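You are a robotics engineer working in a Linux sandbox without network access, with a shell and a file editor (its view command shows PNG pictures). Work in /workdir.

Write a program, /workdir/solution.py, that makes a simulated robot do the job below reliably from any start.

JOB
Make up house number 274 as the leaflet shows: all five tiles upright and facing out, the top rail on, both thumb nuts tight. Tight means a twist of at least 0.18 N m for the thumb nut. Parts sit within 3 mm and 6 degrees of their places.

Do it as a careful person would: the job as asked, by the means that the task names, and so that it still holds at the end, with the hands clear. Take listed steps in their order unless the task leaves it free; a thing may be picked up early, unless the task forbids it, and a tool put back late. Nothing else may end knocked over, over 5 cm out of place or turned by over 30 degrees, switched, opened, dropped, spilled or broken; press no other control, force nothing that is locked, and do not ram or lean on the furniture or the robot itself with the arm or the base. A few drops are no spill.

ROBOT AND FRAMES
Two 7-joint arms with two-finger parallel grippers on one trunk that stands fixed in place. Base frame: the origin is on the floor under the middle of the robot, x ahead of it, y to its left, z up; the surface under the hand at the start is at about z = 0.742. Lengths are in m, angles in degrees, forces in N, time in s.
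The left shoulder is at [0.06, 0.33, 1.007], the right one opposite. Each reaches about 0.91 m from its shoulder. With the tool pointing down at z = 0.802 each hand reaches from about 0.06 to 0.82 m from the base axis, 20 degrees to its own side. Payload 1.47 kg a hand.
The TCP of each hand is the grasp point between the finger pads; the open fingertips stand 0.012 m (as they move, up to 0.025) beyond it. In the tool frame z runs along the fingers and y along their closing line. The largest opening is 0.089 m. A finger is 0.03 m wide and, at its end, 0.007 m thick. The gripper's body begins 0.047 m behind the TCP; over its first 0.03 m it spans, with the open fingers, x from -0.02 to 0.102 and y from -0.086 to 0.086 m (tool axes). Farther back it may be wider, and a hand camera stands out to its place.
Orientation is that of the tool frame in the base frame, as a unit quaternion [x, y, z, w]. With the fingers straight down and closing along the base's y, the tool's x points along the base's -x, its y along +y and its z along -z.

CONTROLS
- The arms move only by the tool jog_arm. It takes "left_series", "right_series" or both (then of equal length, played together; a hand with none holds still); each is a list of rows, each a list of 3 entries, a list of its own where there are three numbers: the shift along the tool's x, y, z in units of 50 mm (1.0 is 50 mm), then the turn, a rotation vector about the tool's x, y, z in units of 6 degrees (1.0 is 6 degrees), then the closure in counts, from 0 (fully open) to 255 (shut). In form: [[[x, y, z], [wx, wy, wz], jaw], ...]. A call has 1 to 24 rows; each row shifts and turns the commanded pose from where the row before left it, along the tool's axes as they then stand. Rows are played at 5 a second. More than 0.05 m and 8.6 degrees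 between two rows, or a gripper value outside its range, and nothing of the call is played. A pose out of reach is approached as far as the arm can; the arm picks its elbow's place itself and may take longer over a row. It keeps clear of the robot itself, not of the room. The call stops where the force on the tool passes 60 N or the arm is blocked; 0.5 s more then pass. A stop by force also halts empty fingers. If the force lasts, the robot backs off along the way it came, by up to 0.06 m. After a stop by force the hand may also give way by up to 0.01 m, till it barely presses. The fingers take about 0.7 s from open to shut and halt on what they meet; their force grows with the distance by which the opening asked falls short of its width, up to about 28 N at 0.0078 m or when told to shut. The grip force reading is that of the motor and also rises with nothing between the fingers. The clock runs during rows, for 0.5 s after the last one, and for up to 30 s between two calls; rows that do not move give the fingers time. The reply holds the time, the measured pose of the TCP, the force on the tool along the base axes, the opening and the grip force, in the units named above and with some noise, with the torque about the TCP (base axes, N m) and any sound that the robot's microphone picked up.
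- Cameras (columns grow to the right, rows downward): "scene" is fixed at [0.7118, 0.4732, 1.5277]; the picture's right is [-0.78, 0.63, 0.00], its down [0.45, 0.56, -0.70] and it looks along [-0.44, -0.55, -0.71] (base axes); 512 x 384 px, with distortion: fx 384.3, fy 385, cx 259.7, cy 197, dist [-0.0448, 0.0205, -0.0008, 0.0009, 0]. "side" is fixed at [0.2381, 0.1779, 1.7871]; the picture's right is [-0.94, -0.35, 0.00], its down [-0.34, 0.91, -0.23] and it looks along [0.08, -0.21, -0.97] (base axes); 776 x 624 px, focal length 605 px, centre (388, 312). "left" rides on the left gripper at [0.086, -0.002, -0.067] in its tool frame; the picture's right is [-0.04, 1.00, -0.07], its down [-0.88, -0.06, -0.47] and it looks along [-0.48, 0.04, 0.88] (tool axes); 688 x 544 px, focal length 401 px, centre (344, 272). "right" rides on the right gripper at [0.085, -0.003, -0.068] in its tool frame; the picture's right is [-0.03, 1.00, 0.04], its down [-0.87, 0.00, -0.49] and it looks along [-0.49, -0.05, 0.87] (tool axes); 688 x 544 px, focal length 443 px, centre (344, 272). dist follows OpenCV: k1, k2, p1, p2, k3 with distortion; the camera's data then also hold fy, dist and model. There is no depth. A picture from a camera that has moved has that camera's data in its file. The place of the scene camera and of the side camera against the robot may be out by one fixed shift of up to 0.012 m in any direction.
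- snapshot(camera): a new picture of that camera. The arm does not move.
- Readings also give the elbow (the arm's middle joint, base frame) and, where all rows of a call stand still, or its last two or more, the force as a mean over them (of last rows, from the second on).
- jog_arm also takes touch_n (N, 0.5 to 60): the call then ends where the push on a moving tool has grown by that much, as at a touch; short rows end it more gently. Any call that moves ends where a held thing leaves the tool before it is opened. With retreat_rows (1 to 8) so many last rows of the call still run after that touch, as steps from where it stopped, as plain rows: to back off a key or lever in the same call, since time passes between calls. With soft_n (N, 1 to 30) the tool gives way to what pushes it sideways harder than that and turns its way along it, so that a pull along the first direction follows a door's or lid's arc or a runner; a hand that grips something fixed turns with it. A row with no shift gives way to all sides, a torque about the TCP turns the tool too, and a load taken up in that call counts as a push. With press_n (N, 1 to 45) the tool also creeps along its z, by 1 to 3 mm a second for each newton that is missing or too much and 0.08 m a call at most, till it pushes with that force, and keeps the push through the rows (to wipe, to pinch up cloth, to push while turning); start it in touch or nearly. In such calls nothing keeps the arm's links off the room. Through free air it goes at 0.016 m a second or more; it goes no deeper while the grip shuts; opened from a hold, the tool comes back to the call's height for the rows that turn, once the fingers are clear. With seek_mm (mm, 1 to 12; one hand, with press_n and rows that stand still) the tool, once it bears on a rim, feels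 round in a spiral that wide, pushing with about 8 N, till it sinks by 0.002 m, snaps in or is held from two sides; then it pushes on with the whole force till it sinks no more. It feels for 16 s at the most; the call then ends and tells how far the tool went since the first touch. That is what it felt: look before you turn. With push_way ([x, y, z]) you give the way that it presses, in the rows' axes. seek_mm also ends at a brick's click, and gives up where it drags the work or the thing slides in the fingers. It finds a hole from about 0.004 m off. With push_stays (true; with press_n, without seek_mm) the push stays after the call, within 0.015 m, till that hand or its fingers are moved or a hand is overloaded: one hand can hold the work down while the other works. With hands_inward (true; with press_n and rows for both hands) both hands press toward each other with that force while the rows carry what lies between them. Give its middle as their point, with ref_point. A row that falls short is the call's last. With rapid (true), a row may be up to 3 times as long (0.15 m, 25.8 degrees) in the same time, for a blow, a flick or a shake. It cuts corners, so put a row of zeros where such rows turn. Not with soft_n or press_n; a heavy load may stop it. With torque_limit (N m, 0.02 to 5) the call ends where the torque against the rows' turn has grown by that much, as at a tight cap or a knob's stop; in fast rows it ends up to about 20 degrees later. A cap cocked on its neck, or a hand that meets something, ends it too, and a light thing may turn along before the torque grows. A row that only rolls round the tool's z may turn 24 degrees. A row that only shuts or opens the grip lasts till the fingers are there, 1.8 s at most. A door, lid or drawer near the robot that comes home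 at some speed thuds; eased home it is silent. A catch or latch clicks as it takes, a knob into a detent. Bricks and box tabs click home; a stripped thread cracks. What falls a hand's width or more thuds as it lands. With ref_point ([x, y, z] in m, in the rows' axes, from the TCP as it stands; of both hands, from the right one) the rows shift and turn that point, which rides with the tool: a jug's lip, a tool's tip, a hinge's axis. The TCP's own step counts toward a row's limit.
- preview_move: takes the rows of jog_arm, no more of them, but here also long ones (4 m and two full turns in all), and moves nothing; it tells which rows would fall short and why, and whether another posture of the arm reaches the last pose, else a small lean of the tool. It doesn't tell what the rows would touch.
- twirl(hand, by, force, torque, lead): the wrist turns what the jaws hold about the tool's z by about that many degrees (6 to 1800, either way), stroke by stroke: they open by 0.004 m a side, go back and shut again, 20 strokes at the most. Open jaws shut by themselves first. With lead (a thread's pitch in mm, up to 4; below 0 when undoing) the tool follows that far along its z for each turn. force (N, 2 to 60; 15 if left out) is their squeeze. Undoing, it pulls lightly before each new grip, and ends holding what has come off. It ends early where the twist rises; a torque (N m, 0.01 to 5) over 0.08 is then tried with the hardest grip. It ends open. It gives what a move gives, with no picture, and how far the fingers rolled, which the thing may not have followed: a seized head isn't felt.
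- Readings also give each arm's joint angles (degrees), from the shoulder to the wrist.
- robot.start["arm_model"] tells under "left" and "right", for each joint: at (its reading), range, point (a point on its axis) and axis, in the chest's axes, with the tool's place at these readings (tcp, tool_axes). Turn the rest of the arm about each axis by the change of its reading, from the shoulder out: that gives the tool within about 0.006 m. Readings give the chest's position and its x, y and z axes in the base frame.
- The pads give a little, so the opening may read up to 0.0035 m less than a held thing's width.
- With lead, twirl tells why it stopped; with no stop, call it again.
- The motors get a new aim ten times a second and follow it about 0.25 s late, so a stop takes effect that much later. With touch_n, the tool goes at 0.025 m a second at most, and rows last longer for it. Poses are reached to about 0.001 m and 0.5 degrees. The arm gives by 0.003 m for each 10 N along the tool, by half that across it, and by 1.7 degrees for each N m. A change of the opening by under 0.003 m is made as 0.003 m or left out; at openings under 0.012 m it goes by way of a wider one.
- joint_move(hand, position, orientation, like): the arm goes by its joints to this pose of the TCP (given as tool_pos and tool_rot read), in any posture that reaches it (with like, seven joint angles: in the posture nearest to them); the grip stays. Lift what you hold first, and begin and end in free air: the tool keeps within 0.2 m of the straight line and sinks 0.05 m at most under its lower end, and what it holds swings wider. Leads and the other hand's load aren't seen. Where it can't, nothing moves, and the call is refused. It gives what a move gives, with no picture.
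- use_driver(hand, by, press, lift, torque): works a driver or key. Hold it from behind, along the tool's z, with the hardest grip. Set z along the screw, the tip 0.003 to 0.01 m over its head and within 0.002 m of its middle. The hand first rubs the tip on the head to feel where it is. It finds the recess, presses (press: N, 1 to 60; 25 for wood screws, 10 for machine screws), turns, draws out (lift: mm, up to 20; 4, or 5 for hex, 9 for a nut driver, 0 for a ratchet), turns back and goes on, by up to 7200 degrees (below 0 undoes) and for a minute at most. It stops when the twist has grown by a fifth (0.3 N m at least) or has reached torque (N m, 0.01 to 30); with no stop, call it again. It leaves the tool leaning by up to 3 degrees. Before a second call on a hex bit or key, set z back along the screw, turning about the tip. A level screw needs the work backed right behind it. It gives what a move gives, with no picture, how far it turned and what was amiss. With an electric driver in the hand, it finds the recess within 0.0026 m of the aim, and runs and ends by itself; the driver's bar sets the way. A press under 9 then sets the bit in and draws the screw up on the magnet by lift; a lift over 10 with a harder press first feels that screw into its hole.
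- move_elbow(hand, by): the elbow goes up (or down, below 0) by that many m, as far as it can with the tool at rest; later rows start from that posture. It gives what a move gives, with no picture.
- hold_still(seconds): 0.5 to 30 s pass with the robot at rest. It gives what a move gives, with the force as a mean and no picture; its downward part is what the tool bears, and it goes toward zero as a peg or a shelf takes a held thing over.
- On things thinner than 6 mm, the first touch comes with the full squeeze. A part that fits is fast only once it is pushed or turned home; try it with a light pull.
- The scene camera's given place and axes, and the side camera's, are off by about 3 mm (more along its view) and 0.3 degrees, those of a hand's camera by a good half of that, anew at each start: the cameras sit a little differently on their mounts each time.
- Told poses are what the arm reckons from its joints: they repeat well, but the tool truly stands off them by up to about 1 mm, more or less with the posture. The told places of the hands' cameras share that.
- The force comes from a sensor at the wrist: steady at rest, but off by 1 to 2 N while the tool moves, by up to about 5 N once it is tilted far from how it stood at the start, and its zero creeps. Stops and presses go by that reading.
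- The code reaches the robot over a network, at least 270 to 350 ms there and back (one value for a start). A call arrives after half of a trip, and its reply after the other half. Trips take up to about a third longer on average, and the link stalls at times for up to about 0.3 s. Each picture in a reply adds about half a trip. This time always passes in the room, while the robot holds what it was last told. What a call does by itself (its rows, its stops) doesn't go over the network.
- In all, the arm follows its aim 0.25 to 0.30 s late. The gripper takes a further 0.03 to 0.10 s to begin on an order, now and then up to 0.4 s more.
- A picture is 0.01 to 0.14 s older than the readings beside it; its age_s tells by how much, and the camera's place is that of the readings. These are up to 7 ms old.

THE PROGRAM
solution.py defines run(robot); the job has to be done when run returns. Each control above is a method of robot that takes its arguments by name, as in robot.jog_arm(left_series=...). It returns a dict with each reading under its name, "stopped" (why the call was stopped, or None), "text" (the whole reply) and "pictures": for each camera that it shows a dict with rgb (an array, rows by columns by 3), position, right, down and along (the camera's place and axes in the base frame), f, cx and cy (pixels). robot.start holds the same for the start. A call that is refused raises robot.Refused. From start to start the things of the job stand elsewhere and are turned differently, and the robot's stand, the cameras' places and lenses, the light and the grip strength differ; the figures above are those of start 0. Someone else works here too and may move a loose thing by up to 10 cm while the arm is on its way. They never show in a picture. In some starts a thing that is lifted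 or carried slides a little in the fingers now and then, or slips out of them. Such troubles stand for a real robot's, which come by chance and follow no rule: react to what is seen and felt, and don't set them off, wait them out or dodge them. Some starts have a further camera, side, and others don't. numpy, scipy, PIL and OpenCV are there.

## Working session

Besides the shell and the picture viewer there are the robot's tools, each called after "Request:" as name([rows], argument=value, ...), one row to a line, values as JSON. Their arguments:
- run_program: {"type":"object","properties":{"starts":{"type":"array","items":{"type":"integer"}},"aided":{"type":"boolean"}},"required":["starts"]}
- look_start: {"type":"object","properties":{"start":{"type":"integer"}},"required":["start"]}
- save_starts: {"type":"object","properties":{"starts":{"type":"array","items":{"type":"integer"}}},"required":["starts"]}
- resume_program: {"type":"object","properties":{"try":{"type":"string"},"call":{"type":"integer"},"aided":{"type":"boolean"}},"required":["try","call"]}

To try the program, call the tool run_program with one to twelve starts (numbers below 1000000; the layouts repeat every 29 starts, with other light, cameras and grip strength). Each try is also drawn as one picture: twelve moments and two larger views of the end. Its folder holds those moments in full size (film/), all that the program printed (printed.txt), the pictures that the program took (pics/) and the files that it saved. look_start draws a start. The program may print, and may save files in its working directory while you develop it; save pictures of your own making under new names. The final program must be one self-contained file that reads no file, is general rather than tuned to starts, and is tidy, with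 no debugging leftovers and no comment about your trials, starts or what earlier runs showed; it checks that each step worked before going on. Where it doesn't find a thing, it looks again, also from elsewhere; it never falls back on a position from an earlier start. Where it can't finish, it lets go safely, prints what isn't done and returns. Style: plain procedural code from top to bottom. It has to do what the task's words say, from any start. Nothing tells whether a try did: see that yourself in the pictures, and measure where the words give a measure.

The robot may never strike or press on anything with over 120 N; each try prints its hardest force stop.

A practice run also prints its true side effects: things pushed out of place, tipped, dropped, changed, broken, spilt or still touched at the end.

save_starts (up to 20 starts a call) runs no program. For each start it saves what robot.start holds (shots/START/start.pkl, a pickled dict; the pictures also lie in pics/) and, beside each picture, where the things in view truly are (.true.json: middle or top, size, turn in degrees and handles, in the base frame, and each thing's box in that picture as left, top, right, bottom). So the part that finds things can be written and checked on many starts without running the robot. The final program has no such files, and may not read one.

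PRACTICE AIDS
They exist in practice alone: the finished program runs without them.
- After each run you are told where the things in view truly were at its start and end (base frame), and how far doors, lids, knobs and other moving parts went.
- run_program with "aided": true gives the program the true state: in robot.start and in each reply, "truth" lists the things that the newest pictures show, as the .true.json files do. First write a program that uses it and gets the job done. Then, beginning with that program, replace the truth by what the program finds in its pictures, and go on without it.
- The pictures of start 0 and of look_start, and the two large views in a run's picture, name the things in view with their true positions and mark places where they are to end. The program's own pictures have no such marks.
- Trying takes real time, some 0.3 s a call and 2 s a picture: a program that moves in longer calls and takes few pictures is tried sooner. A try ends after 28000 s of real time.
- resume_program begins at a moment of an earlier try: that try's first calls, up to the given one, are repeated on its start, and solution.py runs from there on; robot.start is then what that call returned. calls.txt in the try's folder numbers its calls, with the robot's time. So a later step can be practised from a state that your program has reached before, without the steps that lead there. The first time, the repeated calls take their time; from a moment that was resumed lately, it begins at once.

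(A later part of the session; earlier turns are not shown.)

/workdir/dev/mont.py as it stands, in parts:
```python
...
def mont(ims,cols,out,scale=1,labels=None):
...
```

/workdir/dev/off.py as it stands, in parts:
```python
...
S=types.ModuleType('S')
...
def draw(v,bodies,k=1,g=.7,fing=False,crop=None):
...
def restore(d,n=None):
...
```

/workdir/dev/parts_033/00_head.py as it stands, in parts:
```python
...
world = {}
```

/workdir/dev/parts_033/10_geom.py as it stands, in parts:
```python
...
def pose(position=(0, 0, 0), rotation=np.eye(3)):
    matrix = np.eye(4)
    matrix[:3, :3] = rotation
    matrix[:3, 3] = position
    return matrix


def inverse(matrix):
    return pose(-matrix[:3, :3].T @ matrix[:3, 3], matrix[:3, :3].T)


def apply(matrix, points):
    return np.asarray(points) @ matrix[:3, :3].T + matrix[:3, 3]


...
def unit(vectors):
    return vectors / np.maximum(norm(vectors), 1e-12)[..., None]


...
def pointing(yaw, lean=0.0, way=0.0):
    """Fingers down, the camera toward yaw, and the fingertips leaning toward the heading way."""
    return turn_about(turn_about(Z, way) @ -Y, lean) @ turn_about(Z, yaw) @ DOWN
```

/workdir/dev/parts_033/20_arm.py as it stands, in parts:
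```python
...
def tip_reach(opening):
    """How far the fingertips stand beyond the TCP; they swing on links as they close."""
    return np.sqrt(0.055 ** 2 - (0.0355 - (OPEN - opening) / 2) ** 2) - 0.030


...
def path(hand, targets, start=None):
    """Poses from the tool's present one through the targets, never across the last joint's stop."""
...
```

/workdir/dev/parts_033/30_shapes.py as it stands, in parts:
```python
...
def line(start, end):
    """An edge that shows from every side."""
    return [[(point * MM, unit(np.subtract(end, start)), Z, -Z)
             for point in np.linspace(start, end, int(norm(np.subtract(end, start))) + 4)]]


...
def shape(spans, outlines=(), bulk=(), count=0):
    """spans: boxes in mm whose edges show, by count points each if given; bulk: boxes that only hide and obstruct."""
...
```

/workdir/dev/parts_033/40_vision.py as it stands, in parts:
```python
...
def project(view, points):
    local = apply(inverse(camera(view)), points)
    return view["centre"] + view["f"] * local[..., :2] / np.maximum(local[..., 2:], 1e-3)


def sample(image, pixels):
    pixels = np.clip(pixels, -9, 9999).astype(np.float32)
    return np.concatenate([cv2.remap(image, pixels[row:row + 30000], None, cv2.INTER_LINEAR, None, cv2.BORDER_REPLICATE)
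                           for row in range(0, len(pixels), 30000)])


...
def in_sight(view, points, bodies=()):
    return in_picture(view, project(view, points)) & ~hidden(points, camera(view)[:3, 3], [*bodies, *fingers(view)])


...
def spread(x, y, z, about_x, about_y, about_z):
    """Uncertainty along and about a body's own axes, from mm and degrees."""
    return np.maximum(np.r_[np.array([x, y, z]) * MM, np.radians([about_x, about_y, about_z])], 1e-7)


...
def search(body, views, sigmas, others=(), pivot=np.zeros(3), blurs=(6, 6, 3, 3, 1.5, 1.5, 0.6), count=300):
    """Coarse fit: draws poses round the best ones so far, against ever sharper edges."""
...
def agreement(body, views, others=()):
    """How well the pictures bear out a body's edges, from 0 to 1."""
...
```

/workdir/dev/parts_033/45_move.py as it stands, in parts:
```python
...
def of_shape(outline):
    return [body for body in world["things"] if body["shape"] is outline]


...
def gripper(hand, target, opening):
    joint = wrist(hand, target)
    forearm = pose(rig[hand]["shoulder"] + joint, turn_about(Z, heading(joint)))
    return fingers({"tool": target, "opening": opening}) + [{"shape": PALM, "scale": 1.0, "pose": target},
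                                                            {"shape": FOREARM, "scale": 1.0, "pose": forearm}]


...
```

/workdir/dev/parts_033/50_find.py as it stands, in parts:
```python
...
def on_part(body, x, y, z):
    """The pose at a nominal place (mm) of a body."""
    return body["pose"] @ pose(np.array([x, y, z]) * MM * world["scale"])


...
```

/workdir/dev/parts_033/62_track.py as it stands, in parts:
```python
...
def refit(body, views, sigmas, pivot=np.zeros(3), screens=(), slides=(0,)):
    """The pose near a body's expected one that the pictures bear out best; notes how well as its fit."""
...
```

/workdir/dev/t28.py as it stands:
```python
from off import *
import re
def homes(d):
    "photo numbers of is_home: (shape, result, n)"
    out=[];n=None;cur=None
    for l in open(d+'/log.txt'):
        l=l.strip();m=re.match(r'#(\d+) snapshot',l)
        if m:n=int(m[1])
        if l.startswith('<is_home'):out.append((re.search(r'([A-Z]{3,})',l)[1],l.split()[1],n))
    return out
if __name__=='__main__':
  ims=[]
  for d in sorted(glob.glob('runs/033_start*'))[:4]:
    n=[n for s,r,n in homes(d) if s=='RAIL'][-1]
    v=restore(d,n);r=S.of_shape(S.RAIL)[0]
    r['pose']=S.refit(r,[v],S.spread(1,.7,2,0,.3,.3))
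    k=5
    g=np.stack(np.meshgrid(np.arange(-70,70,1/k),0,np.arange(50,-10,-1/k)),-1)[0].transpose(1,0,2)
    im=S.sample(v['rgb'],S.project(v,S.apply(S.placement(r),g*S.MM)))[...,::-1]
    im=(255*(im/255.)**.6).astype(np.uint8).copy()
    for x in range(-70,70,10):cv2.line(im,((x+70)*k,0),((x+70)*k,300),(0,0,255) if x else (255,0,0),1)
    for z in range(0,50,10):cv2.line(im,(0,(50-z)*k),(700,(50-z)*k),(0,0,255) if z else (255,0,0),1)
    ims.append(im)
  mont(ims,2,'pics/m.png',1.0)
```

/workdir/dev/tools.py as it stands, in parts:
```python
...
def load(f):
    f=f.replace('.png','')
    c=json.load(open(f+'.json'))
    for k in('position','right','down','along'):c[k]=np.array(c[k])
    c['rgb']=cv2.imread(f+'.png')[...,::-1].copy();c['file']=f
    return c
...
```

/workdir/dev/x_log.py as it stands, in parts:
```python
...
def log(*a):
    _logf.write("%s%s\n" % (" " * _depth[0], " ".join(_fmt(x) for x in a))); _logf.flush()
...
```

View /workdir/pics/m.png

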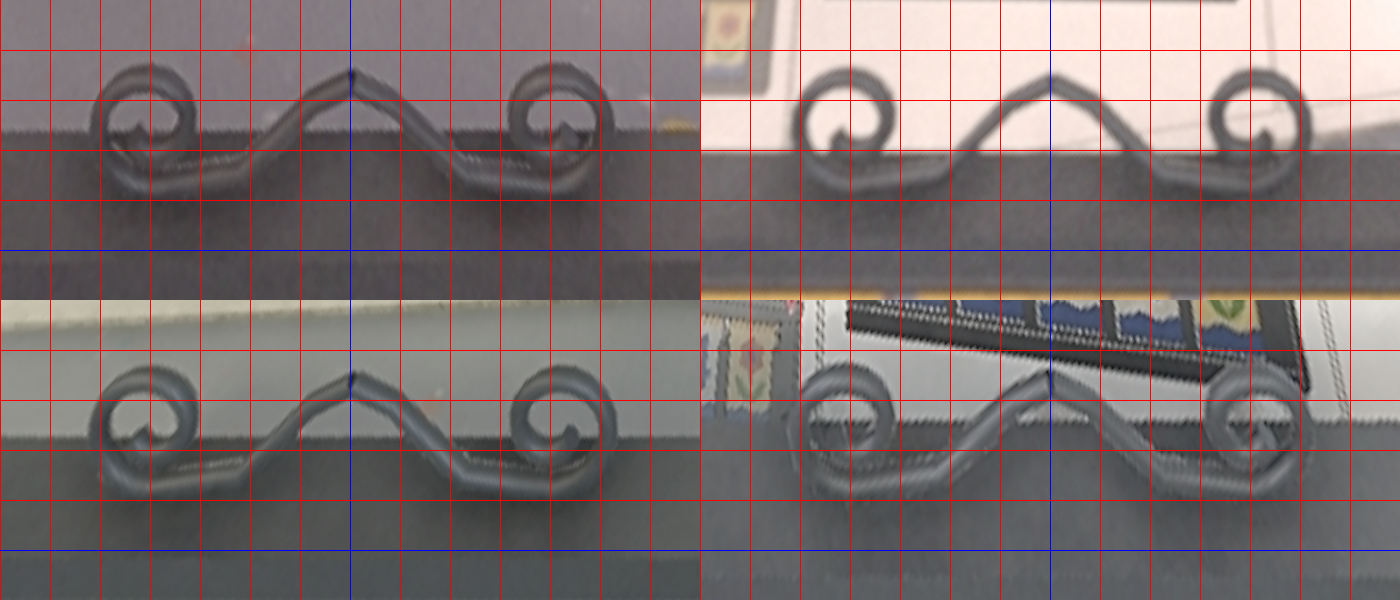

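```bash
cd /workdir; cat > dev/t29.py <<'P'
from t28 import *
SC=np.array([(s*x,0,z) for s in(-1,1) for x,z in ((3,32),(10,28),(15,23),(33,25),(35,31),(40,34),(46,33),(50,28),(50,22))])
UN=np.array([(x+d,0,3) for x in S.BAYS for d in(-12,12)])
def bl(pts,m,views,feat):
    vals=[]
    p=S.apply(m,pts*S.MM*S.world['scale'])
    for v in views:
        vals+=list(S.sample(feat(v),S.project(v,p)[None])[0][S.in_sight(v,p)])
    return np.mean(vals) if vals else np.nan
for d in sorted(glob.glob('runs/03[23]_start*')+glob.glob('runs/02[79]_start*')):
    H=homes(d)
    try:
        n=[n for s,r,n in H if s=='RAIL'][-1];n0=[n for s,r,n in H if s=='TILE'][-1]
    except IndexError: continue
    o=d[5:]
    for k in (n,n0):
        v=restore(d,k);seat=S.on_part(S.world['frame'],0,0,101)
        o+='  | scroll %.2f under dark %.2f warm %.2f'%(bl(SC,seat,[v],S.darkness),bl(UN,seat,[v],S.darkness),bl(UN,seat,[v],S.warmth))
    print(o)
P
python3 dev/t29.py
```

```text
027_start102  | scroll 0.89 under dark 1.00 warm 0.00  | scroll 0.82 under dark 0.00 warm 1.17
027_start106  | scroll 1.00 under dark 1.00 warm 0.00  | scroll 0.60 under dark 0.00 warm 0.86
027_start125  | scroll 1.00 under dark 1.00 warm 0.00  | scroll 0.44 under dark 0.00 warm 0.99
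027_start37  | scroll 1.00 under dark 1.00 warm 0.00  | scroll 0.22 under dark 0.00 warm 0.88
027_start60  | scroll 0.97 under dark 1.00 warm 0.00  | scroll 0.30 under dark 0.00 warm 1.08
027_start89  | scroll 0.89 under dark 1.00 warm 0.00  | scroll 0.22 under dark 0.00 warm 1.00
027_start99  | scroll 0.93 under dark 1.00 warm 0.00  | scroll 0.72 under dark 0.00 warm 0.69
029_start293  | scroll 1.00 under dark 0.93 warm 0.00  | scroll 0.31 under dark 0.00 warm 0.93
029_start294  | scroll 0.96 under dark 0.98 warm 0.00  | scroll 0.37 under dark 0.00 warm 0.76
029_start299  | scroll 1.00 under dark 1.00 warm 0.00  | scroll 0.18 under dark 0.00 warm 1.04
029_start300  | scroll 1.00 under dark 1.00 warm 0.00  | scroll 0.29 under dark 0.00 warm 0.89
029_start304  | scroll 0.99 under dark 1.00 warm 0.00  | scroll 0.34 under dark 0.00 warm 0.79
029_start308  | scroll 0.98 under dark 1.00 warm 0.00  | scroll 0.55 under dark 0.00 warm 1.01
029_start314  | scroll 1.00 under dark 0.96 warm 0.00  | scroll 0.34 under dark 0.00 warm 0.80
029_start316  | scroll 1.00 under dark 1.00 warm 0.00  | scroll 0.02 under dark 0.00 warm 1.28
032_start354  | scroll 1.00 under dark 1.00 warm 0.00  | scroll 0.37 under dark 0.00 warm 0.82
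032_start355  | scroll 1.00 under dark 1.00 warm 0.00  | scroll 0.31 under dark 0.00 warm 1.21
032_start359  | scroll 0.97 under dark 1.00 warm 0.00  | scroll 0.18 under dark 0.02 warm 0.61
032_start364  | scroll 1.00 under dark 1.00 warm 0.00  | scroll 0.35 under dark 0.00 warm 0.93
032_start368  | scroll 1.00 under dark 1.00 warm 0.00  | scroll 0.18 under dark 0.00 warm 0.82
032_start370  | scroll 0.95 under dark 1.00 warm 0.00  | scroll 0.64 under dark 0.00 warm 0.81
032_start371  | scroll 1.00 under dark 1.00 warm 0.00  | scroll 0.37 under dark 0.00 warm 0.76
032_start373  | scroll 1.00 under dark 1.00 warm 0.00  | scroll 0.31 under dark 0.08 warm 0.53
033_start407  | scroll 0.91 under dark 1.00 warm 0.00  | scroll 0.62 under dark 0.00 warm 1.18
033_start408  | scroll 0.97 under dark 1.00 warm 0.00  | scroll 0.32 under dark 0.00 warm 0.81
033_start411  | scroll 1.00 under dark 1.00 warm 0.00  | scroll 0.37 under dark 0.00 warm 1.31
033_start418  | scroll 0.99 under dark 1.00 warm 0.00  | scroll 0.37 under dark 0.00 warm 0.69
033_start420  | scroll 1.00 under dark 1.00 warm 0.00  | scroll 0.25 under dark 0.00 warm 0.85
033_start421  | scroll 0.61 under dark 0.00 warm 0.69  | scroll 0.11 under dark 0.00 warm 0.73
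033_start423  | scroll 0.99 under dark 1.00 warm 0.00  | scroll 0.31 under dark 0.00 warm 1.33
033_start424  | scroll 0.85 under dark 1.00 warm 0.00  | scroll 0.33 under dark 0.00 warm 0.74
033_start425  | scroll 0.99 under dark 1.00 warm 0.00  | scroll 0.68 under dark 0.00 warm 0.64
033_start427  | scroll 1.00 under dark 1.00 warm 0.00  | scroll 0.83 under dark 0.09 warm 0.50
033_start433  | scroll 1.00 under dark 1.00 warm 0.00  | scroll 0.39 under dark 0.00 warm 0.84
033_start434  | scroll 1.00 under dark 1.00 warm 0.00  | scroll 0.29 under dark 0.00 warm 1.23
```

```bash
cd /workdir; cat > dev/t30.py <<'P'
from t28 import *
import matplotlib; matplotlib.use('Agg')
P
python3 -c "import matplotlib" 2>&1 | tail -1
cat > dev/t30.py <<'P'
from t28 import *
def shows(d,what='RAIL'):
    out=[];n=None
    for l in open(d+'/log.txt'):
        l=l.strip();m=re.match(r'#(\d+) snapshot',l)
        if m:n=int(m[1])
        if l.startswith('<show') and what in l:out.append(n)
    return out
if __name__=='__main__':
  for d in sorted(glob.glob('runs/0[23]*_start*')):
    if os.path.exists(d+'/log.txt') and shows(d):print(d,shows(d))
  M=pickle.load(open('runs/033_start427/meta.pkl','rb'));print(M[228].keys())
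P
python3 dev/t30.py; cat dev/x_log.py; dev/h.sh 033_start427 | tail -14 | cut -c1-260
```

```text
ModuleNotFoundError: No module named 'matplotlib'
runs/033_start427 [228, 240, 252, 293, 306, 319, 358, 371, 384, 425, 437, 450, 487, 499, 511, 549, 563, 576, 617, 630, 644, 684, 698, 711, 776]
dict_keys(['hand', 'opening', 'scale', 'table', 'trims', 'mounts', 'held', 'asked', 'things'])
import time as _time
_logf = open("log.txt", "w")
_depth = [0]
_t0 = _time.time()
_n = [0]
_beat = [_time.process_time()]
_LIMIT = [1500]
def _watch():
    import os, sys, faulthandler
    for _ in range(100000):
        _ev.wait(2)
        if _time.process_time() - _beat[0] > 240 or _time.time() - _t0 > _LIMIT[0]:
            _logf.write("WATCHDOG\n"); _logf.flush(); faulthandler.dump_traceback(_logf); os._exit(3)
import threading as _th
_ev = _th.Event()
_th.Thread(target=_watch, daemon=True).start()
def _fmt(v):
    if isinstance(v, np.ndarray):
        if v.shape == (4, 4):
            R = v[:3, :3]
            up = R[:, 2] * (1 if R[2, 2] > 0 else -1)
            return "<%.1f %.1f %.1f y%.1f t%.1f@%d>" % (*(v[:3, 3] * 1000), heading(R[:, 0]), angle_between(up, Z), heading(R[:, 2]))
        return str(np.round(v, 4).tolist()) if v.size < 8 else "arr"
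        if "shape" in v:
            n = [k for k in ("TILE", "HOLDER", "FRAME", "RAIL", "NUT", "EASEL") if globals()[k] is v["shape"]]
            return "%s%s%s%s" % (n[0] if n else "?", v.get("face", ""), _fmt(v["pose"]), " fit%.2f" % v["fit"] if "fit" in v else "")
        if "rgb" in v: return "view%s" % v.get("n", "")
        return "{" + " ".join("%s=%s" % (k, _fmt(x)) for k, x in v.items()) + "}"
    if isinstance(v, (list, tuple)): return "[" + ", ".join(_fmt(x) for x in v[:6]) + ("..%d" % len(v) if len(v) > 6 else "") + "]"
    if isinstance(v, float): return "%.4g" % v
    if callable(v): return v.__name__
    return str(v)
def log(*a):
    _logf.write("%s%s\n" % (" " * _depth[0], " ".join(_fmt(x) for x in a))); _logf.flush()
def _wrap(name):
    f = globals()[name]
    def g(*a, **k):
        log(">" + name, *a, *([k] if k else []), "  [t%.0f r%.0f]" % (rig["readings"]["time_s"], _time.time() - _t0)); _depth[0] += 1
        try: r = f(*a, **k)
        finally: _depth[0] -= 1
        log("<" + name, r, *[x for x in a if isinstance(x, dict) and "shape" in x])
        return r
    globals()[name] = g
_call = call
def call(control, **k):
    _beat[0] = _time.process_time()
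    try: r = _call(control, **k)
    except Exception as e:
        _n[0] += 1; log("#%d" % _n[0], control, "REFUSED", str(e)[:200]); raise
    _n[0] += 1
    h = k.get("hand") or k.get("camera") or ("left" if "left_series" in k else "right")
    o = {a: (len(b) if "series" in a else b) for a, b in k.items()}
    if "left_tool_pos" in r:
        extra = [l for l in r["text"].split("\n") if not l.startswith(("left_", "right_", "time_s", "chest", "left joints allow", "right joints allow"))]
        log("#%d" % _n[0], control, o, tool(h), "w%.1f" % (width(h) * 1000), "F", np.round(reading(h, "contact_force"), 1), "T", np.round(reading(h, "ft_torque"), 3), "q", np.round(reading(h, "joint angles")).astype(int), "|".join(extra)[:400])
    else: log("#%d" % _n[0], control, o, r["text"][:300] if control != "snapshot" else "")
    return r
_photo = photo
_meta = {}
def photo(hand):
    import pickle, copy
    v = _photo(hand); v["n"] = _n[0]
    names = {id(globals()[k]): k for k in ("TILE", "HOLDER", "FRAME", "RAIL", "NUT", "EASEL")}
    idx = {id(b): i for i, b in enumerate(world["things"])}
    _meta[_n[0]] = dict(hand=hand, opening=v["opening"], scale=world["scale"], table=world["table"], trims={h: rig[h]["trim"] for h in HANDS}, mounts={h: rig[h]["mount"] for h in HANDS},
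        held={h: idx.get(id(rig[h]["held"])) for h in HANDS}, asked={h: rig[h]["opening"] for h in HANDS},
        things=[{k: (names[id(x)] if k == "shape" else idx.get(id(x)) if k == "holder" else copy.deepcopy(x)) for k, x in b.items()} for b in world["things"]])
    pickle.dump(_meta, open("meta.pkl", "wb"))
    return v
for _name in "survey find_frame find_holders find_rails find_nuts find_leaflet look_at travel read_tiles plan plan_strokes take reach_for find_again set_tile set_rail set_nut set_on_table run_down fit_tile fit_rail fit_nut line_up still_there see_in_hand see_seat sink show deliver likeliest_place inspect meet put_down is_home tighten push_home check_work".split():
    if _name in globals(): _wrap(_name)
cv2.setNumThreads(1)
#134 TILE7 l y180 l20- w8 s47 s8 homeT(.58)
#155 TILE4 r y180 l0- w8 via s3 s0
#176 TILE4 l y0 l30 w8 s47 s8 homeT(.60)
#204 RAIL l y0 l15 w21 s6 SHOW#229(.49) s7 SHOW#241(.49) s7 SHOW#253(.53) s8 deliverF#263(.60) s1
#270 RAIL l y0 l15 w21 s8 SHOW#294(.58) s8 SHOW#307(.62) s8 SHOW#320(.59) s8 deliverF#329(.73) s0
#336 RAIL l y0 l15 w21 s8 SHOW#359(.43) s7 SHOW#372(.61) s7 SHOW#385(.70) s8 deliverF#395(.85) s-0
#402 RAIL l y0 l15 w21 s9 SHOW#426(.72) s9 SHOW#438(.74) s9 SHOW#451(.70) s10 deliverF#461(.68) s1
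#468 RAIL l y0 l15 w21 s8 SHOW#488(.49) s8 SHOW#500(.64) s8 SHOW#512(.65) s7 deliverF#520(.69) s1
#527 RAIL l y0 l30 w21 s9 SHOW#550(.74) s9 SHOW#564(.73) s9 SHOW#577(.75) s9 deliverF#587(.81) s-0
#594 RAIL l y0 l30 w21 s8 SHOW#618(.51) s7 SHOW#631(.70) s7 SHOW#645(.67) s7 deliverF#653(.78) s-0
#660 RAIL l y0 l30 w21 s11 SHOW#685(.77) s10 SHOW#699(.79) s10 SHOW#712(.80) s18 s18 s11 deliverF#733(.70) s0
#740 RAIL l y1 l30 w21 s18 s18 s11 SHOW#777(.85) s7 homeT(.43)
#789 NUT l y0 l0 w26 s10 s6 homeT(.80)
#881 NUT r y0 l50 w26 s9 s8 homeT(.86)
```

```bash
cd /workdir; cat > dev/t31.py <<'P'
from t30 import *
d='runs/033_start427'
W=np.array([(0,0,33.3),(9,0,29),(22,0,15),(42,0,13),(49.7,0,21),(50,0,28),(46,0,33),(40,0,34.5),(34,0,31),(33,0,24)],float)
outl=[]
for a,b in zip(W,W[1:]):
    n=1.9*np.cross(S.unit(b-a),S.Y)
    for s in(-1,1):
        for k in(-1,1): outl+=S.line((a+k*n)*[s,1,1],(b+k*n)*[s,1,1])
SC=S.shape([],outl,[(-160,160,-10,10,0,10.9)])
ims=[]
for n in shows(d):
    v=restore(d,n);r=S.of_shape(S.RAIL)[0];mv=r['move']
    # tool pose from log
    L=[l for l in open(d+'/log.txt') if re.match(r'\s*#\d+ jog_arm \{left',l) and int(re.match(r'\s*#(\d+)',l)[1])<n][-1]
    x,y,z,yw,t,w=map(float,re.search(r'<(\S+) (\S+) (\S+) y(\S+) t(\S+)@(\S+)>',L).groups())
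    T=S.pose(np.array([x,y,z])/1000,S.pointing(yw,t,w))
    scr=S.gripper('left',T,.0204)
    sig=S.spread(2.5,.3,2.5,.3,2.5,.3);sig[[0,3]]=.004,.005
    piv=S.apply(mv['hold'],(S.tip_reach(.02)-.008)*S.Z)
    r['pose']=S.refit(r,[v],sig,piv,scr);f0=r['fit']
    xs=np.arange(-110,111)*.001;t0=time.time()
    a=np.array([S.agreement(dict(r,pose=r['pose']@S.pose(x*S.X)),[v],scr) for x in xs])
    b=np.array([S.agreement(dict(shape=SC,pose=r['pose']@S.pose(x*S.X)),[v],scr) for x in xs])
    def pk(a):
        i=a.argmax();o=a[np.abs(np.arange(len(a))-i)>5].max();return '%4d %.2f (%.2f)'%(xs[i]*1000,a[i],o)
    r['pose']=r['pose']@S.pose(xs[(a+b).argmax()]*S.X)
    p1=S.refit(r,[v],sig,piv,scr)
    print(n,'%.2f'%f0,'bar',pk(a),'scroll',pk(b),'sum',pk(a+b),'-> %.2f'%r['fit'],(S.inverse(r['pose'])@p1)[:3,3]*1000,'in hand %.1f'%((S.inverse(p1)@T)[0,3]*1000),'%.1fs'%(time.time()-t0))
    r['pose']=p1
    ims.append(draw(v,[r,dict(shape=SC,pose=p1)]))
mont(ims[::5],3,'pics/m.png',.75)
P
python3 dev/t31.py
```

```text
228 0.37 bar  -82 0.47 (0.43) scroll  -82 0.76 (0.50) sum  -82 1.23 (0.91) -> 0.61 [-0.069 -0.005  0.658] in hand 80.1 1.1s
240 0.54 bar  -87 0.78 (0.72) scroll  -87 0.78 (0.51) sum  -87 1.55 (1.23) -> 0.78 [-0.208  0.024 -0.021] in hand 77.9 1.0s
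252 0.54 bar  -88 0.77 (0.72) scroll  -89 0.76 (0.51) sum  -89 1.53 (1.23) -> 0.77 [ 0.114  0.028 -0.072] in hand 76.3 0.9s
293 0.57 bar  -84 0.79 (0.75) scroll  -84 0.79 (0.53) sum  -84 1.58 (1.27) -> 0.72 [ 0.355 -0.004 -0.391] in hand 57.1 1.0s
306 0.62 bar  -77 0.81 (0.74) scroll  -77 0.78 (0.49) sum  -77 1.58 (1.23) -> 0.80 [-0.099  0.013 -0.047] in hand 55.6 1.0s
319 0.59 bar  -67 0.77 (0.72) scroll  -67 0.81 (0.47) sum  -67 1.58 (1.19) -> 0.78 [ 0.365 -0.005  0.086] in hand 53.5 1.0s
358 0.40 bar  -64 0.47 (0.46) scroll  -65 0.62 (0.46) sum  -65 1.08 (0.90) -> 0.61 [ 0.885 -0.023  1.377] in hand 63.5 1.2s
371 0.59 bar  -61 0.74 (0.70) scroll  -61 0.77 (0.52) sum  -61 1.51 (1.21) -> 0.72 [ 0.326 -0.029 -0.066] in hand 62.3 1.0s
384 0.40 bar  -41 0.50 (0.48) scroll  -35 0.47 (0.41) sum  -35 0.92 (0.90) -> 0.46 [-2.283  0.037 -0.122] in hand 58.6 1.2s
425 0.67 bar  -24 0.73 (0.69) scroll  -24 0.83 (0.50) sum  -24 1.56 (1.19) -> 0.73 [-0.307  0.07  -0.187] in hand 23.1 1.0s
437 0.73 bar  -31 0.80 (0.77) scroll  -30 0.78 (0.48) sum  -30 1.57 (1.24) -> 0.80 [-0.606  0.048 -0.12 ] in hand 22.0 1.0s
450 0.67 bar  -29 0.76 (0.73) scroll  -29 0.79 (0.47) sum  -29 1.55 (1.18) -> 0.74 [ 0.116 -0.022 -0.105] in hand 20.4 1.0s
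487 0.49 bar  -25 0.53 (0.50) scroll  -26 0.82 (0.50) sum  -26 1.33 (1.00) -> 0.52 [ 0.577  0.104 -0.171] in hand 48.9 1.2s
499 0.64 bar  -27 0.71 (0.67) scroll  -26 0.81 (0.49) sum  -26 1.52 (1.15) -> 0.81 [-0.26   0.039  0.368] in hand 47.5 1.1s
511 0.65 bar  -22 0.75 (0.70) scroll  -22 0.82 (0.57) sum  -22 1.57 (1.19) -> 0.79 [ 0.406 -0.02   0.283] in hand 46.1 1.0s
549 0.74 bar  -23 0.81 (0.78) scroll  -23 0.76 (0.52) sum  -23 1.56 (1.30) -> 0.79 [ 0.294 -0.052 -0.037] in hand 16.6 1.0s
563 0.72 bar  -26 0.78 (0.76) scroll  -26 0.75 (0.55) sum  -26 1.54 (1.31) -> 0.77 [-0.352 -0.027 -0.105] in hand 14.3 1.1s
576 0.75 bar  -26 0.81 (0.78) scroll  -26 0.76 (0.55) sum  -26 1.57 (1.33) -> 0.81 [ 0.304 -0.003 -0.084] in hand 13.1 1.1s
617 0.53 bar  -23 0.56 (0.53) scroll  -23 0.82 (0.52) sum  -23 1.37 (1.01) -> 0.72 [ 0.592 -0.236  0.447] in hand 44.9 1.2s
630 0.64 bar  -23 0.70 (0.67) scroll  -23 0.80 (0.52) sum  -23 1.50 (1.14) -> 0.82 [ 0.26  -0.028  0.554] in hand 43.5 1.0s
644 0.67 bar  -24 0.74 (0.69) scroll  -24 0.79 (0.53) sum  -24 1.53 (1.21) -> 0.80 [ 0.327 -0.056  0.33 ] in hand 41.6 0.9s
684 0.78 bar  -17 0.86 (0.84) scroll  -17 0.77 (0.53) sum  -17 1.63 (1.34) -> 0.86 [ 0.223 -0.025 -0.045] in hand -7.9 1.0s
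698 0.79 bar  -14 0.85 (0.83) scroll  -14 0.74 (0.52) sum  -14 1.59 (1.34) -> 0.85 [ 0.295 -0.003 -0.061] in hand -9.6 1.1s
711 0.78 bar  -16 0.85 (0.83) scroll  -16 0.75 (0.54) sum  -16 1.60 (1.36) -> 0.85 [ 0.319 -0.003 -0.032] in hand -10.8 1.0s
776 0.79 bar    0 0.79 (0.75) scroll    0 0.75 (0.53) sum    0 1.55 (1.27) -> 0.80 [-0.091 -0.009  0.001] in hand -19.1 1.0s
```

View /workdir/pics/m.png

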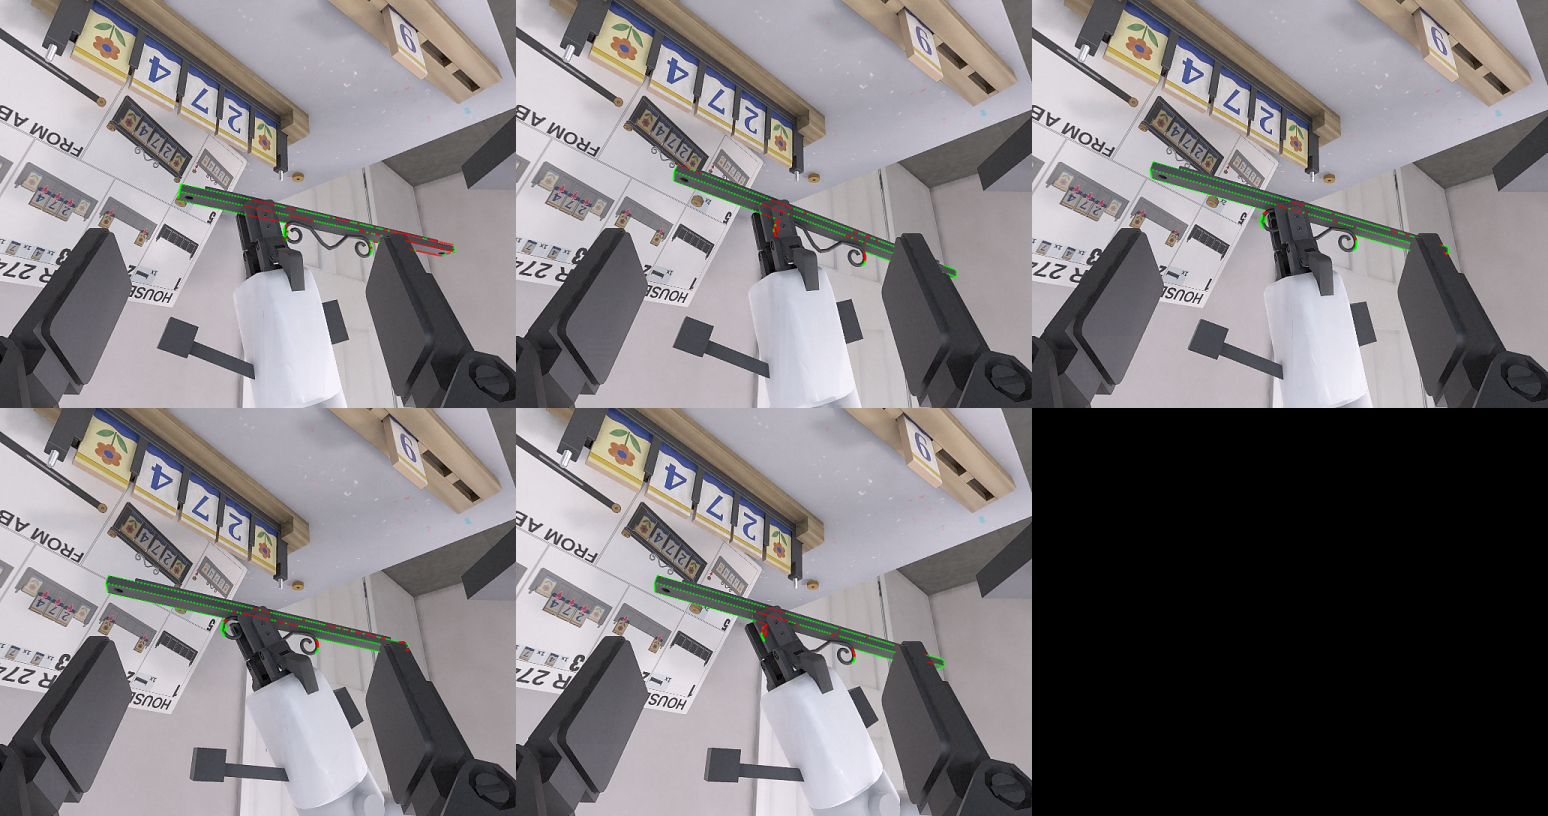

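```bash
cd /workdir; cat > dev/t32.py <<'P'
from off import *
for d in sorted(glob.glob('runs/0[23]*_start*')):
    if not os.path.exists(d+'/meta.pkl'):continue
    M=pickle.load(open(d+'/meta.pkl','rb'));last=None
    for n,m in M.items():
        i=m.get('held',{}).get(m['hand'])
        if i is None:continue
        b=m['things'][i]
        if b['shape']!='RAIL' or 'move' not in b:continue
        h=b['move']['hold']
        if abs(h[2,1])>.02:
            v=restore(d,n);a=S.inverse(b['pose'])@v['tool']
            print(d[5:],n,'cant planned %.1f now %.1f along %.0f w %.1f/%.1f last %s'%(np.degrees(np.arcsin(h[2,1])),np.degrees(np.arcsin(a[2,1])),h[0,3]*1000,m['opening']*1000,b['move']['width']*1000,b['move']['last']))
P
python3 dev/t32.py
```

```text
033_start408 164 cant planned -12.0 now -11.8 along 1 w 19.5/18.8 last False
033_start418 155 cant planned -18.0 now -17.8 along 1 w 18.9/20.1 last False
033_start425 205 cant planned 3.0 now 2.9 along -57 w 19.6/19.4 last True
033_start425 208 cant planned 3.0 now 1.2 along -57 w 19.6/19.4 last True
033_start427 347 cant planned -3.0 now -3.0 along -1 w 20.8/20.5 last True
033_start427 350 cant planned -3.0 now -5.3 along -1 w 20.8/20.5 last True
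033_start427 361 cant planned -3.0 now -1.0 along -1 w 20.4/20.5 last True
033_start427 363 cant planned -3.0 now 0.3 along -1 w 20.4/20.5 last True
033_start427 374 cant planned -3.0 now 23.0 along -1 w 20.4/20.5 last True
033_start427 376 cant planned -3.0 now 9.4 along -1 w 20.4/20.5 last True
033_start427 387 cant planned -3.0 now 27.2 along -1 w 20.4/20.5 last True
033_start427 390 cant planned -3.0 now 18.4 along -1 w 20.4/20.5 last True
033_start427 397 cant planned -3.0 now 9.1 along -1 w 20.4/20.5 last True
033_start427 414 cant planned 3.0 now 3.3 along -1 w 20.8/20.5 last True
033_start427 417 cant planned 3.0 now 2.3 along -1 w 20.8/20.5 last True
033_start427 428 cant planned 3.0 now 1.0 along -1 w 20.4/20.5 last True
033_start427 430 cant planned 3.0 now 0.4 along -1 w 20.4/20.5 last True
033_start427 440 cant planned 3.0 now 0.0 along -1 w 20.4/20.5 last True
033_start427 443 cant planned 3.0 now 0.8 along -1 w 20.4/20.5 last True
033_start427 453 cant planned 3.0 now 0.5 along -1 w 20.4/20.5 last True
033_start427 456 cant planned 3.0 now 0.2 along -1 w 20.4/20.5 last True
033_start427 463 cant planned 3.0 now 2.1 along -1 w 20.4/20.5 last True
033_start427 752 cant planned 3.0 now 2.8 along -28 w 20.8/20.5 last True
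033_start427 755 cant planned 3.0 now 4.4 along -28 w 20.8/20.5 last True
033_start427 761 cant planned 3.0 now 3.8 along -28 w 20.4/20.5 last True
033_start427 767 cant planned 3.0 now 4.1 along -28 w 20.4/20.5 last True
033_start427 779 cant planned 3.0 now 1.1 along -28 w 20.4/20.5 last True
033_start427 782 cant planned 3.0 now 3.2 along -28 w 20.4/20.5 last True
033_start434 225 cant planned 9.0 now 9.0 along -32 w 20.4/20.2 last True
033_start434 228 cant planned 9.0 now 4.5 along -32 w 20.4/20.2 last True
```

```bash
cd /workdir; cat dev/sub.py dev/synth.py dev/t25.py dev/x_slip.py dev/x_inj.py dev/x_1.py dev/t18.py
```

```text
def sub(f,a,b):
    import glob
    f=glob.glob('/workdir/parts/%s*.py'%f)[0]
    s=open(f).read(); assert s.count(a)==1,(f,a,s.count(a)); open(f,'w').write(s.replace(a,b))

def between(f,a,b,new):
    import glob
    f=glob.glob('/workdir/parts/%s*.py'%f)[0];s=open(f).read();i=s.index(a);j=s.index(b,i) if b else len(s)
    open(f,'w').write(s[:i]+new+s[j:])
from off import *
FAR={12:None,18:'011_start47',19:'011_start48',21:'011_start50',28:'010_start28'}
def synth(s,rng=None):
    "world from the truth files; with rng the tiles are shuffled and turned"
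    T=things(s) if s>10 else [t for f in glob.glob(f'shots/{s}/pics/*.true.json') for t in json.load(open(f))['things']]
    T=list({(t['name'],tuple(t['centre'])):t for t in T}.values())
    get=lambda k:[t for t in T if k in t['name']]
    c='dev/cache/w%d.pkl'%s
    runs=[d for d in sorted(glob.glob('runs/*start*')) if int(d.split('start')[-1].split('_')[0])%29==s and os.path.exists(d+'/meta.pkl') and '<survey [' in open(d+'/log.txt').read()]
    if runs:
        M=pickle.load(open(runs[-1]+'/meta.pkl','rb'));restore(runs[-1],min(n for n in M if len(M[n]['things'])>14))
        if len(S.of_shape(S.FRAME))>1:del S.world['things'][1]
    else:
        if not get('frame') or len(get('holder'))<2 or not get('rail'):return False
        start(s);f=get('frame')[0];k=f['size'][0]/.316;z=f['foot_top_z'][0]-.012*k;S.world.update(scale=k,table=z)
        B=lambda sh,t:dict(shape=sh,pose=S.facing_robot(body(sh,*t['centre'][:2],t['yaw'])['pose']))
        W=S.world['things'];S.world['frame']=B(S.FRAME,f);W+=[S.world['frame']]
        for t in get('leaflet'):
            P=B(S.EASEL,t)['pose']@S.pose([0,-.075,.005],S.turn_about(S.X,-30));W+=[dict(shape=S.EASEL,scale=t['size'][0]/.42,pose=P)]
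        W+=[B(S.HOLDER,t) for t in get('holder')[:2]]
        W+=[dict(shape=S.TILE,pose=S.on_part(h,x,0,47),holder=h) for h in S.of_shape(S.HOLDER) for x in S.SLOTS]
        W+=[B(S.RAIL,get('rail')[0])]+[B(S.NUT,t) for t in get('thumb nut')[:2]]
    rng=rng or np.random.default_rng(s)
    for t,f in zip(S.of_shape(S.TILE),rng.permutation(['sprig','sprig','2','7','4','1','5','9'])):
        t['face']=str(f)
        if rng.random()<.5:t['pose']=S.half_turned(t['pose'])
    return True
if __name__=='__main__':
  for s in range(29):
    if not synth(s):print(s,'--');continue
    F=S.world['frame'];r=S.of_shape(S.RAIL)[0];g=S.on_part(F,0,0,101)
    for x in S.BAYS:S.world['things'].append(dict(shape=S.TILE,pose=S.on_part(F,x,0,64)))
    o=[]
    for place in (r['pose'],g):
      best=[]
      for h in S.HANDS:
        for off in (0,-25,25,-50,50):
          for lean in range(-60,61,20):
            for cant in range(-18,19,3):
                w=S.grip(2.5+22*abs(np.sin(np.radians(cant))),0,lean,20,9,(off/25)**2,cant);w['hold']=S.pose([off/1000,0,0])@w['hold']
                best.append((w['cost'],h,off,lean,cant,w))
      b=(np.inf,)
      for c,h,off,lean,cant,w in sorted(best,key=lambda o:o[0]):
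        if c<b[0]:
            c+=S.easiest(h,r,w,S.alike(r,place),w['opening'])[0];b=min(b,(round(c,1),h,off,lean,cant))
      o.append(tuple(map(str,b)))
    print(s,F['pose'][:2,3],round(S.heading(F['pose'][:,0])),(S.inverse(F['pose'])@r['pose'])[:2,3],*[' '.join(x)+' |' for x in o])
"planner on fallen nuts at random places"
from synth import *
cv2.setNumThreads(1)
for a in sys.argv[1:]:
    s=int(a);synth(s);rng=np.random.default_rng(s);o=[]
    for tilt,h in ((180,.0128),(90,.0126),(90,.0126)):
        b=S.of_shape(S.NUT)[0]
        for _ in range(50):
            b['pose']=S.pose(S.on_part(S.world['frame'],rng.uniform(-250,250),rng.uniform(-280,40),0)[:3,3]+h*S.world['scale']*S.Z,S.turn_about(S.Z,rng.uniform(0,360))@S.turn_about(S.X,tilt)@S.turn_about(S.Z,rng.uniform(0,360)))
            if S.clearance([dict(b,pose=S.shifted(b['pose'],.005*S.Z))],S.everything(b))>.001:break
        t=time.time();m=S.plan(b,S.on_part(S.world['frame'],150,0,112))
        if m['cost']==np.inf:
            W=[dict(w,hand=h) for w in S.grips(b) for h in S.HANDS]
            o.append('start%d goal%d at %s near %s'%(sum(S.easiest(b,w,b['pose'])[0]<1e9 for w in W),sum(S.tipping(b,w)[0]<1e9 for w in W),np.round((S.inverse(S.world['frame']['pose'])@b['pose'])[:2,3]*1000),sorted((round(1000*min(np.linalg.norm(np.maximum(np.abs(S.apply(np.linalg.inv(S.placement(x)),b['pose'][:3,3])-bx.mean(1))-np.diff(bx)[:,0]/2,0)) for bx in x['shape']['boxes'])),[k for k in 'TILE HOLDER FRAME RAIL NUT EASEL'.split() if getattr(S,k) is x['shape']][0]) for x in S.everything(b))[:2]))
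        if m['cost']==np.inf:o.append('%d NONE(c%.0f) %ds'%(tilt,1000*S.clearance([dict(b,pose=S.shifted(b['pose'],.011*S.Z))],S.everything(b)),time.time()-t));continue
        A,B=m['start']@m['hold'],m['goal']@m['hold']
        o.append('%d %s c%.0f l%d>%d cant%d %ds'%(tilt,m['hand'][0],m['cost']-14,*(np.degrees(np.arcsin(T[2,0])) for T in (A,B)),np.degrees(np.arcsin(A[2,1])),time.time()-t))
    print(s,' | '.join(o),flush=True)
_slip = {"arm": None}
_call2 = call
def call(control, **k):
    "practice only: opens the jaws once during a carry, after so many rows"
    h = "left" if "left_series" in k else "right"
    if control == "jog_arm" and _slip["arm"] is not None and rig[h]["held"] and len(k) == 1:
        rows = k[h + "_series"]
        if _slip["arm"] < len(rows):
            n = _slip["arm"]; _slip["arm"] = None
            c = int(255 * (1 - (width(h) + 0.008) / OPEN))
            log("INJECT", rig[h]["held"])
            _call2(control, **{h + "_series": (rows[:n] + [[r[0], r[1], c] for r in rows[n:n + 2]] + [[[0, 0, 0], [0, 0, 0], c]] * 2)[:24]})
            r = _call2(control, **{h + "_series": [[[0, 0, 0], [0, 0, 0], 255]] * 2})
            r["stopped"] = "the held thing left the tool"
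            return r
        _slip["arm"] -= len(rows)
    return _call2(control, **k)
_LIMIT[0] = 7000
_want = [None]
_take0 = take
def take(body, move):
    r = _take0(body, move)
    if r and _want[0] is not None:
        _slip["arm"], _want[0] = _want[0], None
    return r
def run(robot):
    set_up(robot)
    rng = np.random.default_rng(int(abs(robot.start["left_tool_pos"][0]) * 1e4) + _SEED)
    read_tiles(survey())
    for name, fit, index, inject in _STEPS:
        _want[0] = int(rng.integers(0, 14)) if inject else None
        try:
            globals()[fit](index)
            print(name, "ok")
        except RuntimeError as e:
            print(name, "FAILED", e); log("FAILED", str(e))
            clear_away()
        _slip["arm"] = None
    clear_away()
_SEED = 0
_STEPS = [("s0", "fit_tile", 0, 1), ("s4", "fit_tile", 4, 0), ("2", "fit_tile", 1, 1), ("7", "fit_tile", 2, 0), ("4", "fit_tile", 3, 1)]
_LIMIT[0] = 4500
from t17 import *
cv2.setNumThreads(1)
S.SPOTS=2
for a in sys.argv[1:]:
    d='runs/028_start'+a
    V,F=fallen(d);M=pickle.load(open(d+'/meta.pkl','rb'))
    S.world['first views']=[view(d,n,M) for n in list(M)[:8]]
    o=[];t0=time.time()
    for t in F:
        if t['centre'][2]<0:continue
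        sh=S.NUT if 'nut' in t['name'] else S.TILE
        cen=lambda r:S.on_part(r,0,0,6.4*(sh is S.NUT))[:3,3]
        R=S.find_dropped(sh,V,S.pose(t['centre']))
        R=[r for r in R if min(F,key=lambda u:S.norm(cen(r)-u['centre'])) is t]
        
        if not R:continue
        b=max(R,key=lambda r:r['fit'])
        o.append('%s t%d/%d %.2f e%.1f n%d f%.2f'%(t['name'].split()[-2],t['tilt'],S.angle_between(b['pose'][:3,2],S.Z),b['fit'],S.norm(cen(b)-t['centre'])*1000,sum(S.norm(cen(r)-t['centre'])<.004 for r in R),max(r['fit'] for r in R if S.norm(cen(r)-t['centre'])>.006)))
    print(a,'%ds'%(time.time()-t0),' | '.join(o),flush=True)
```

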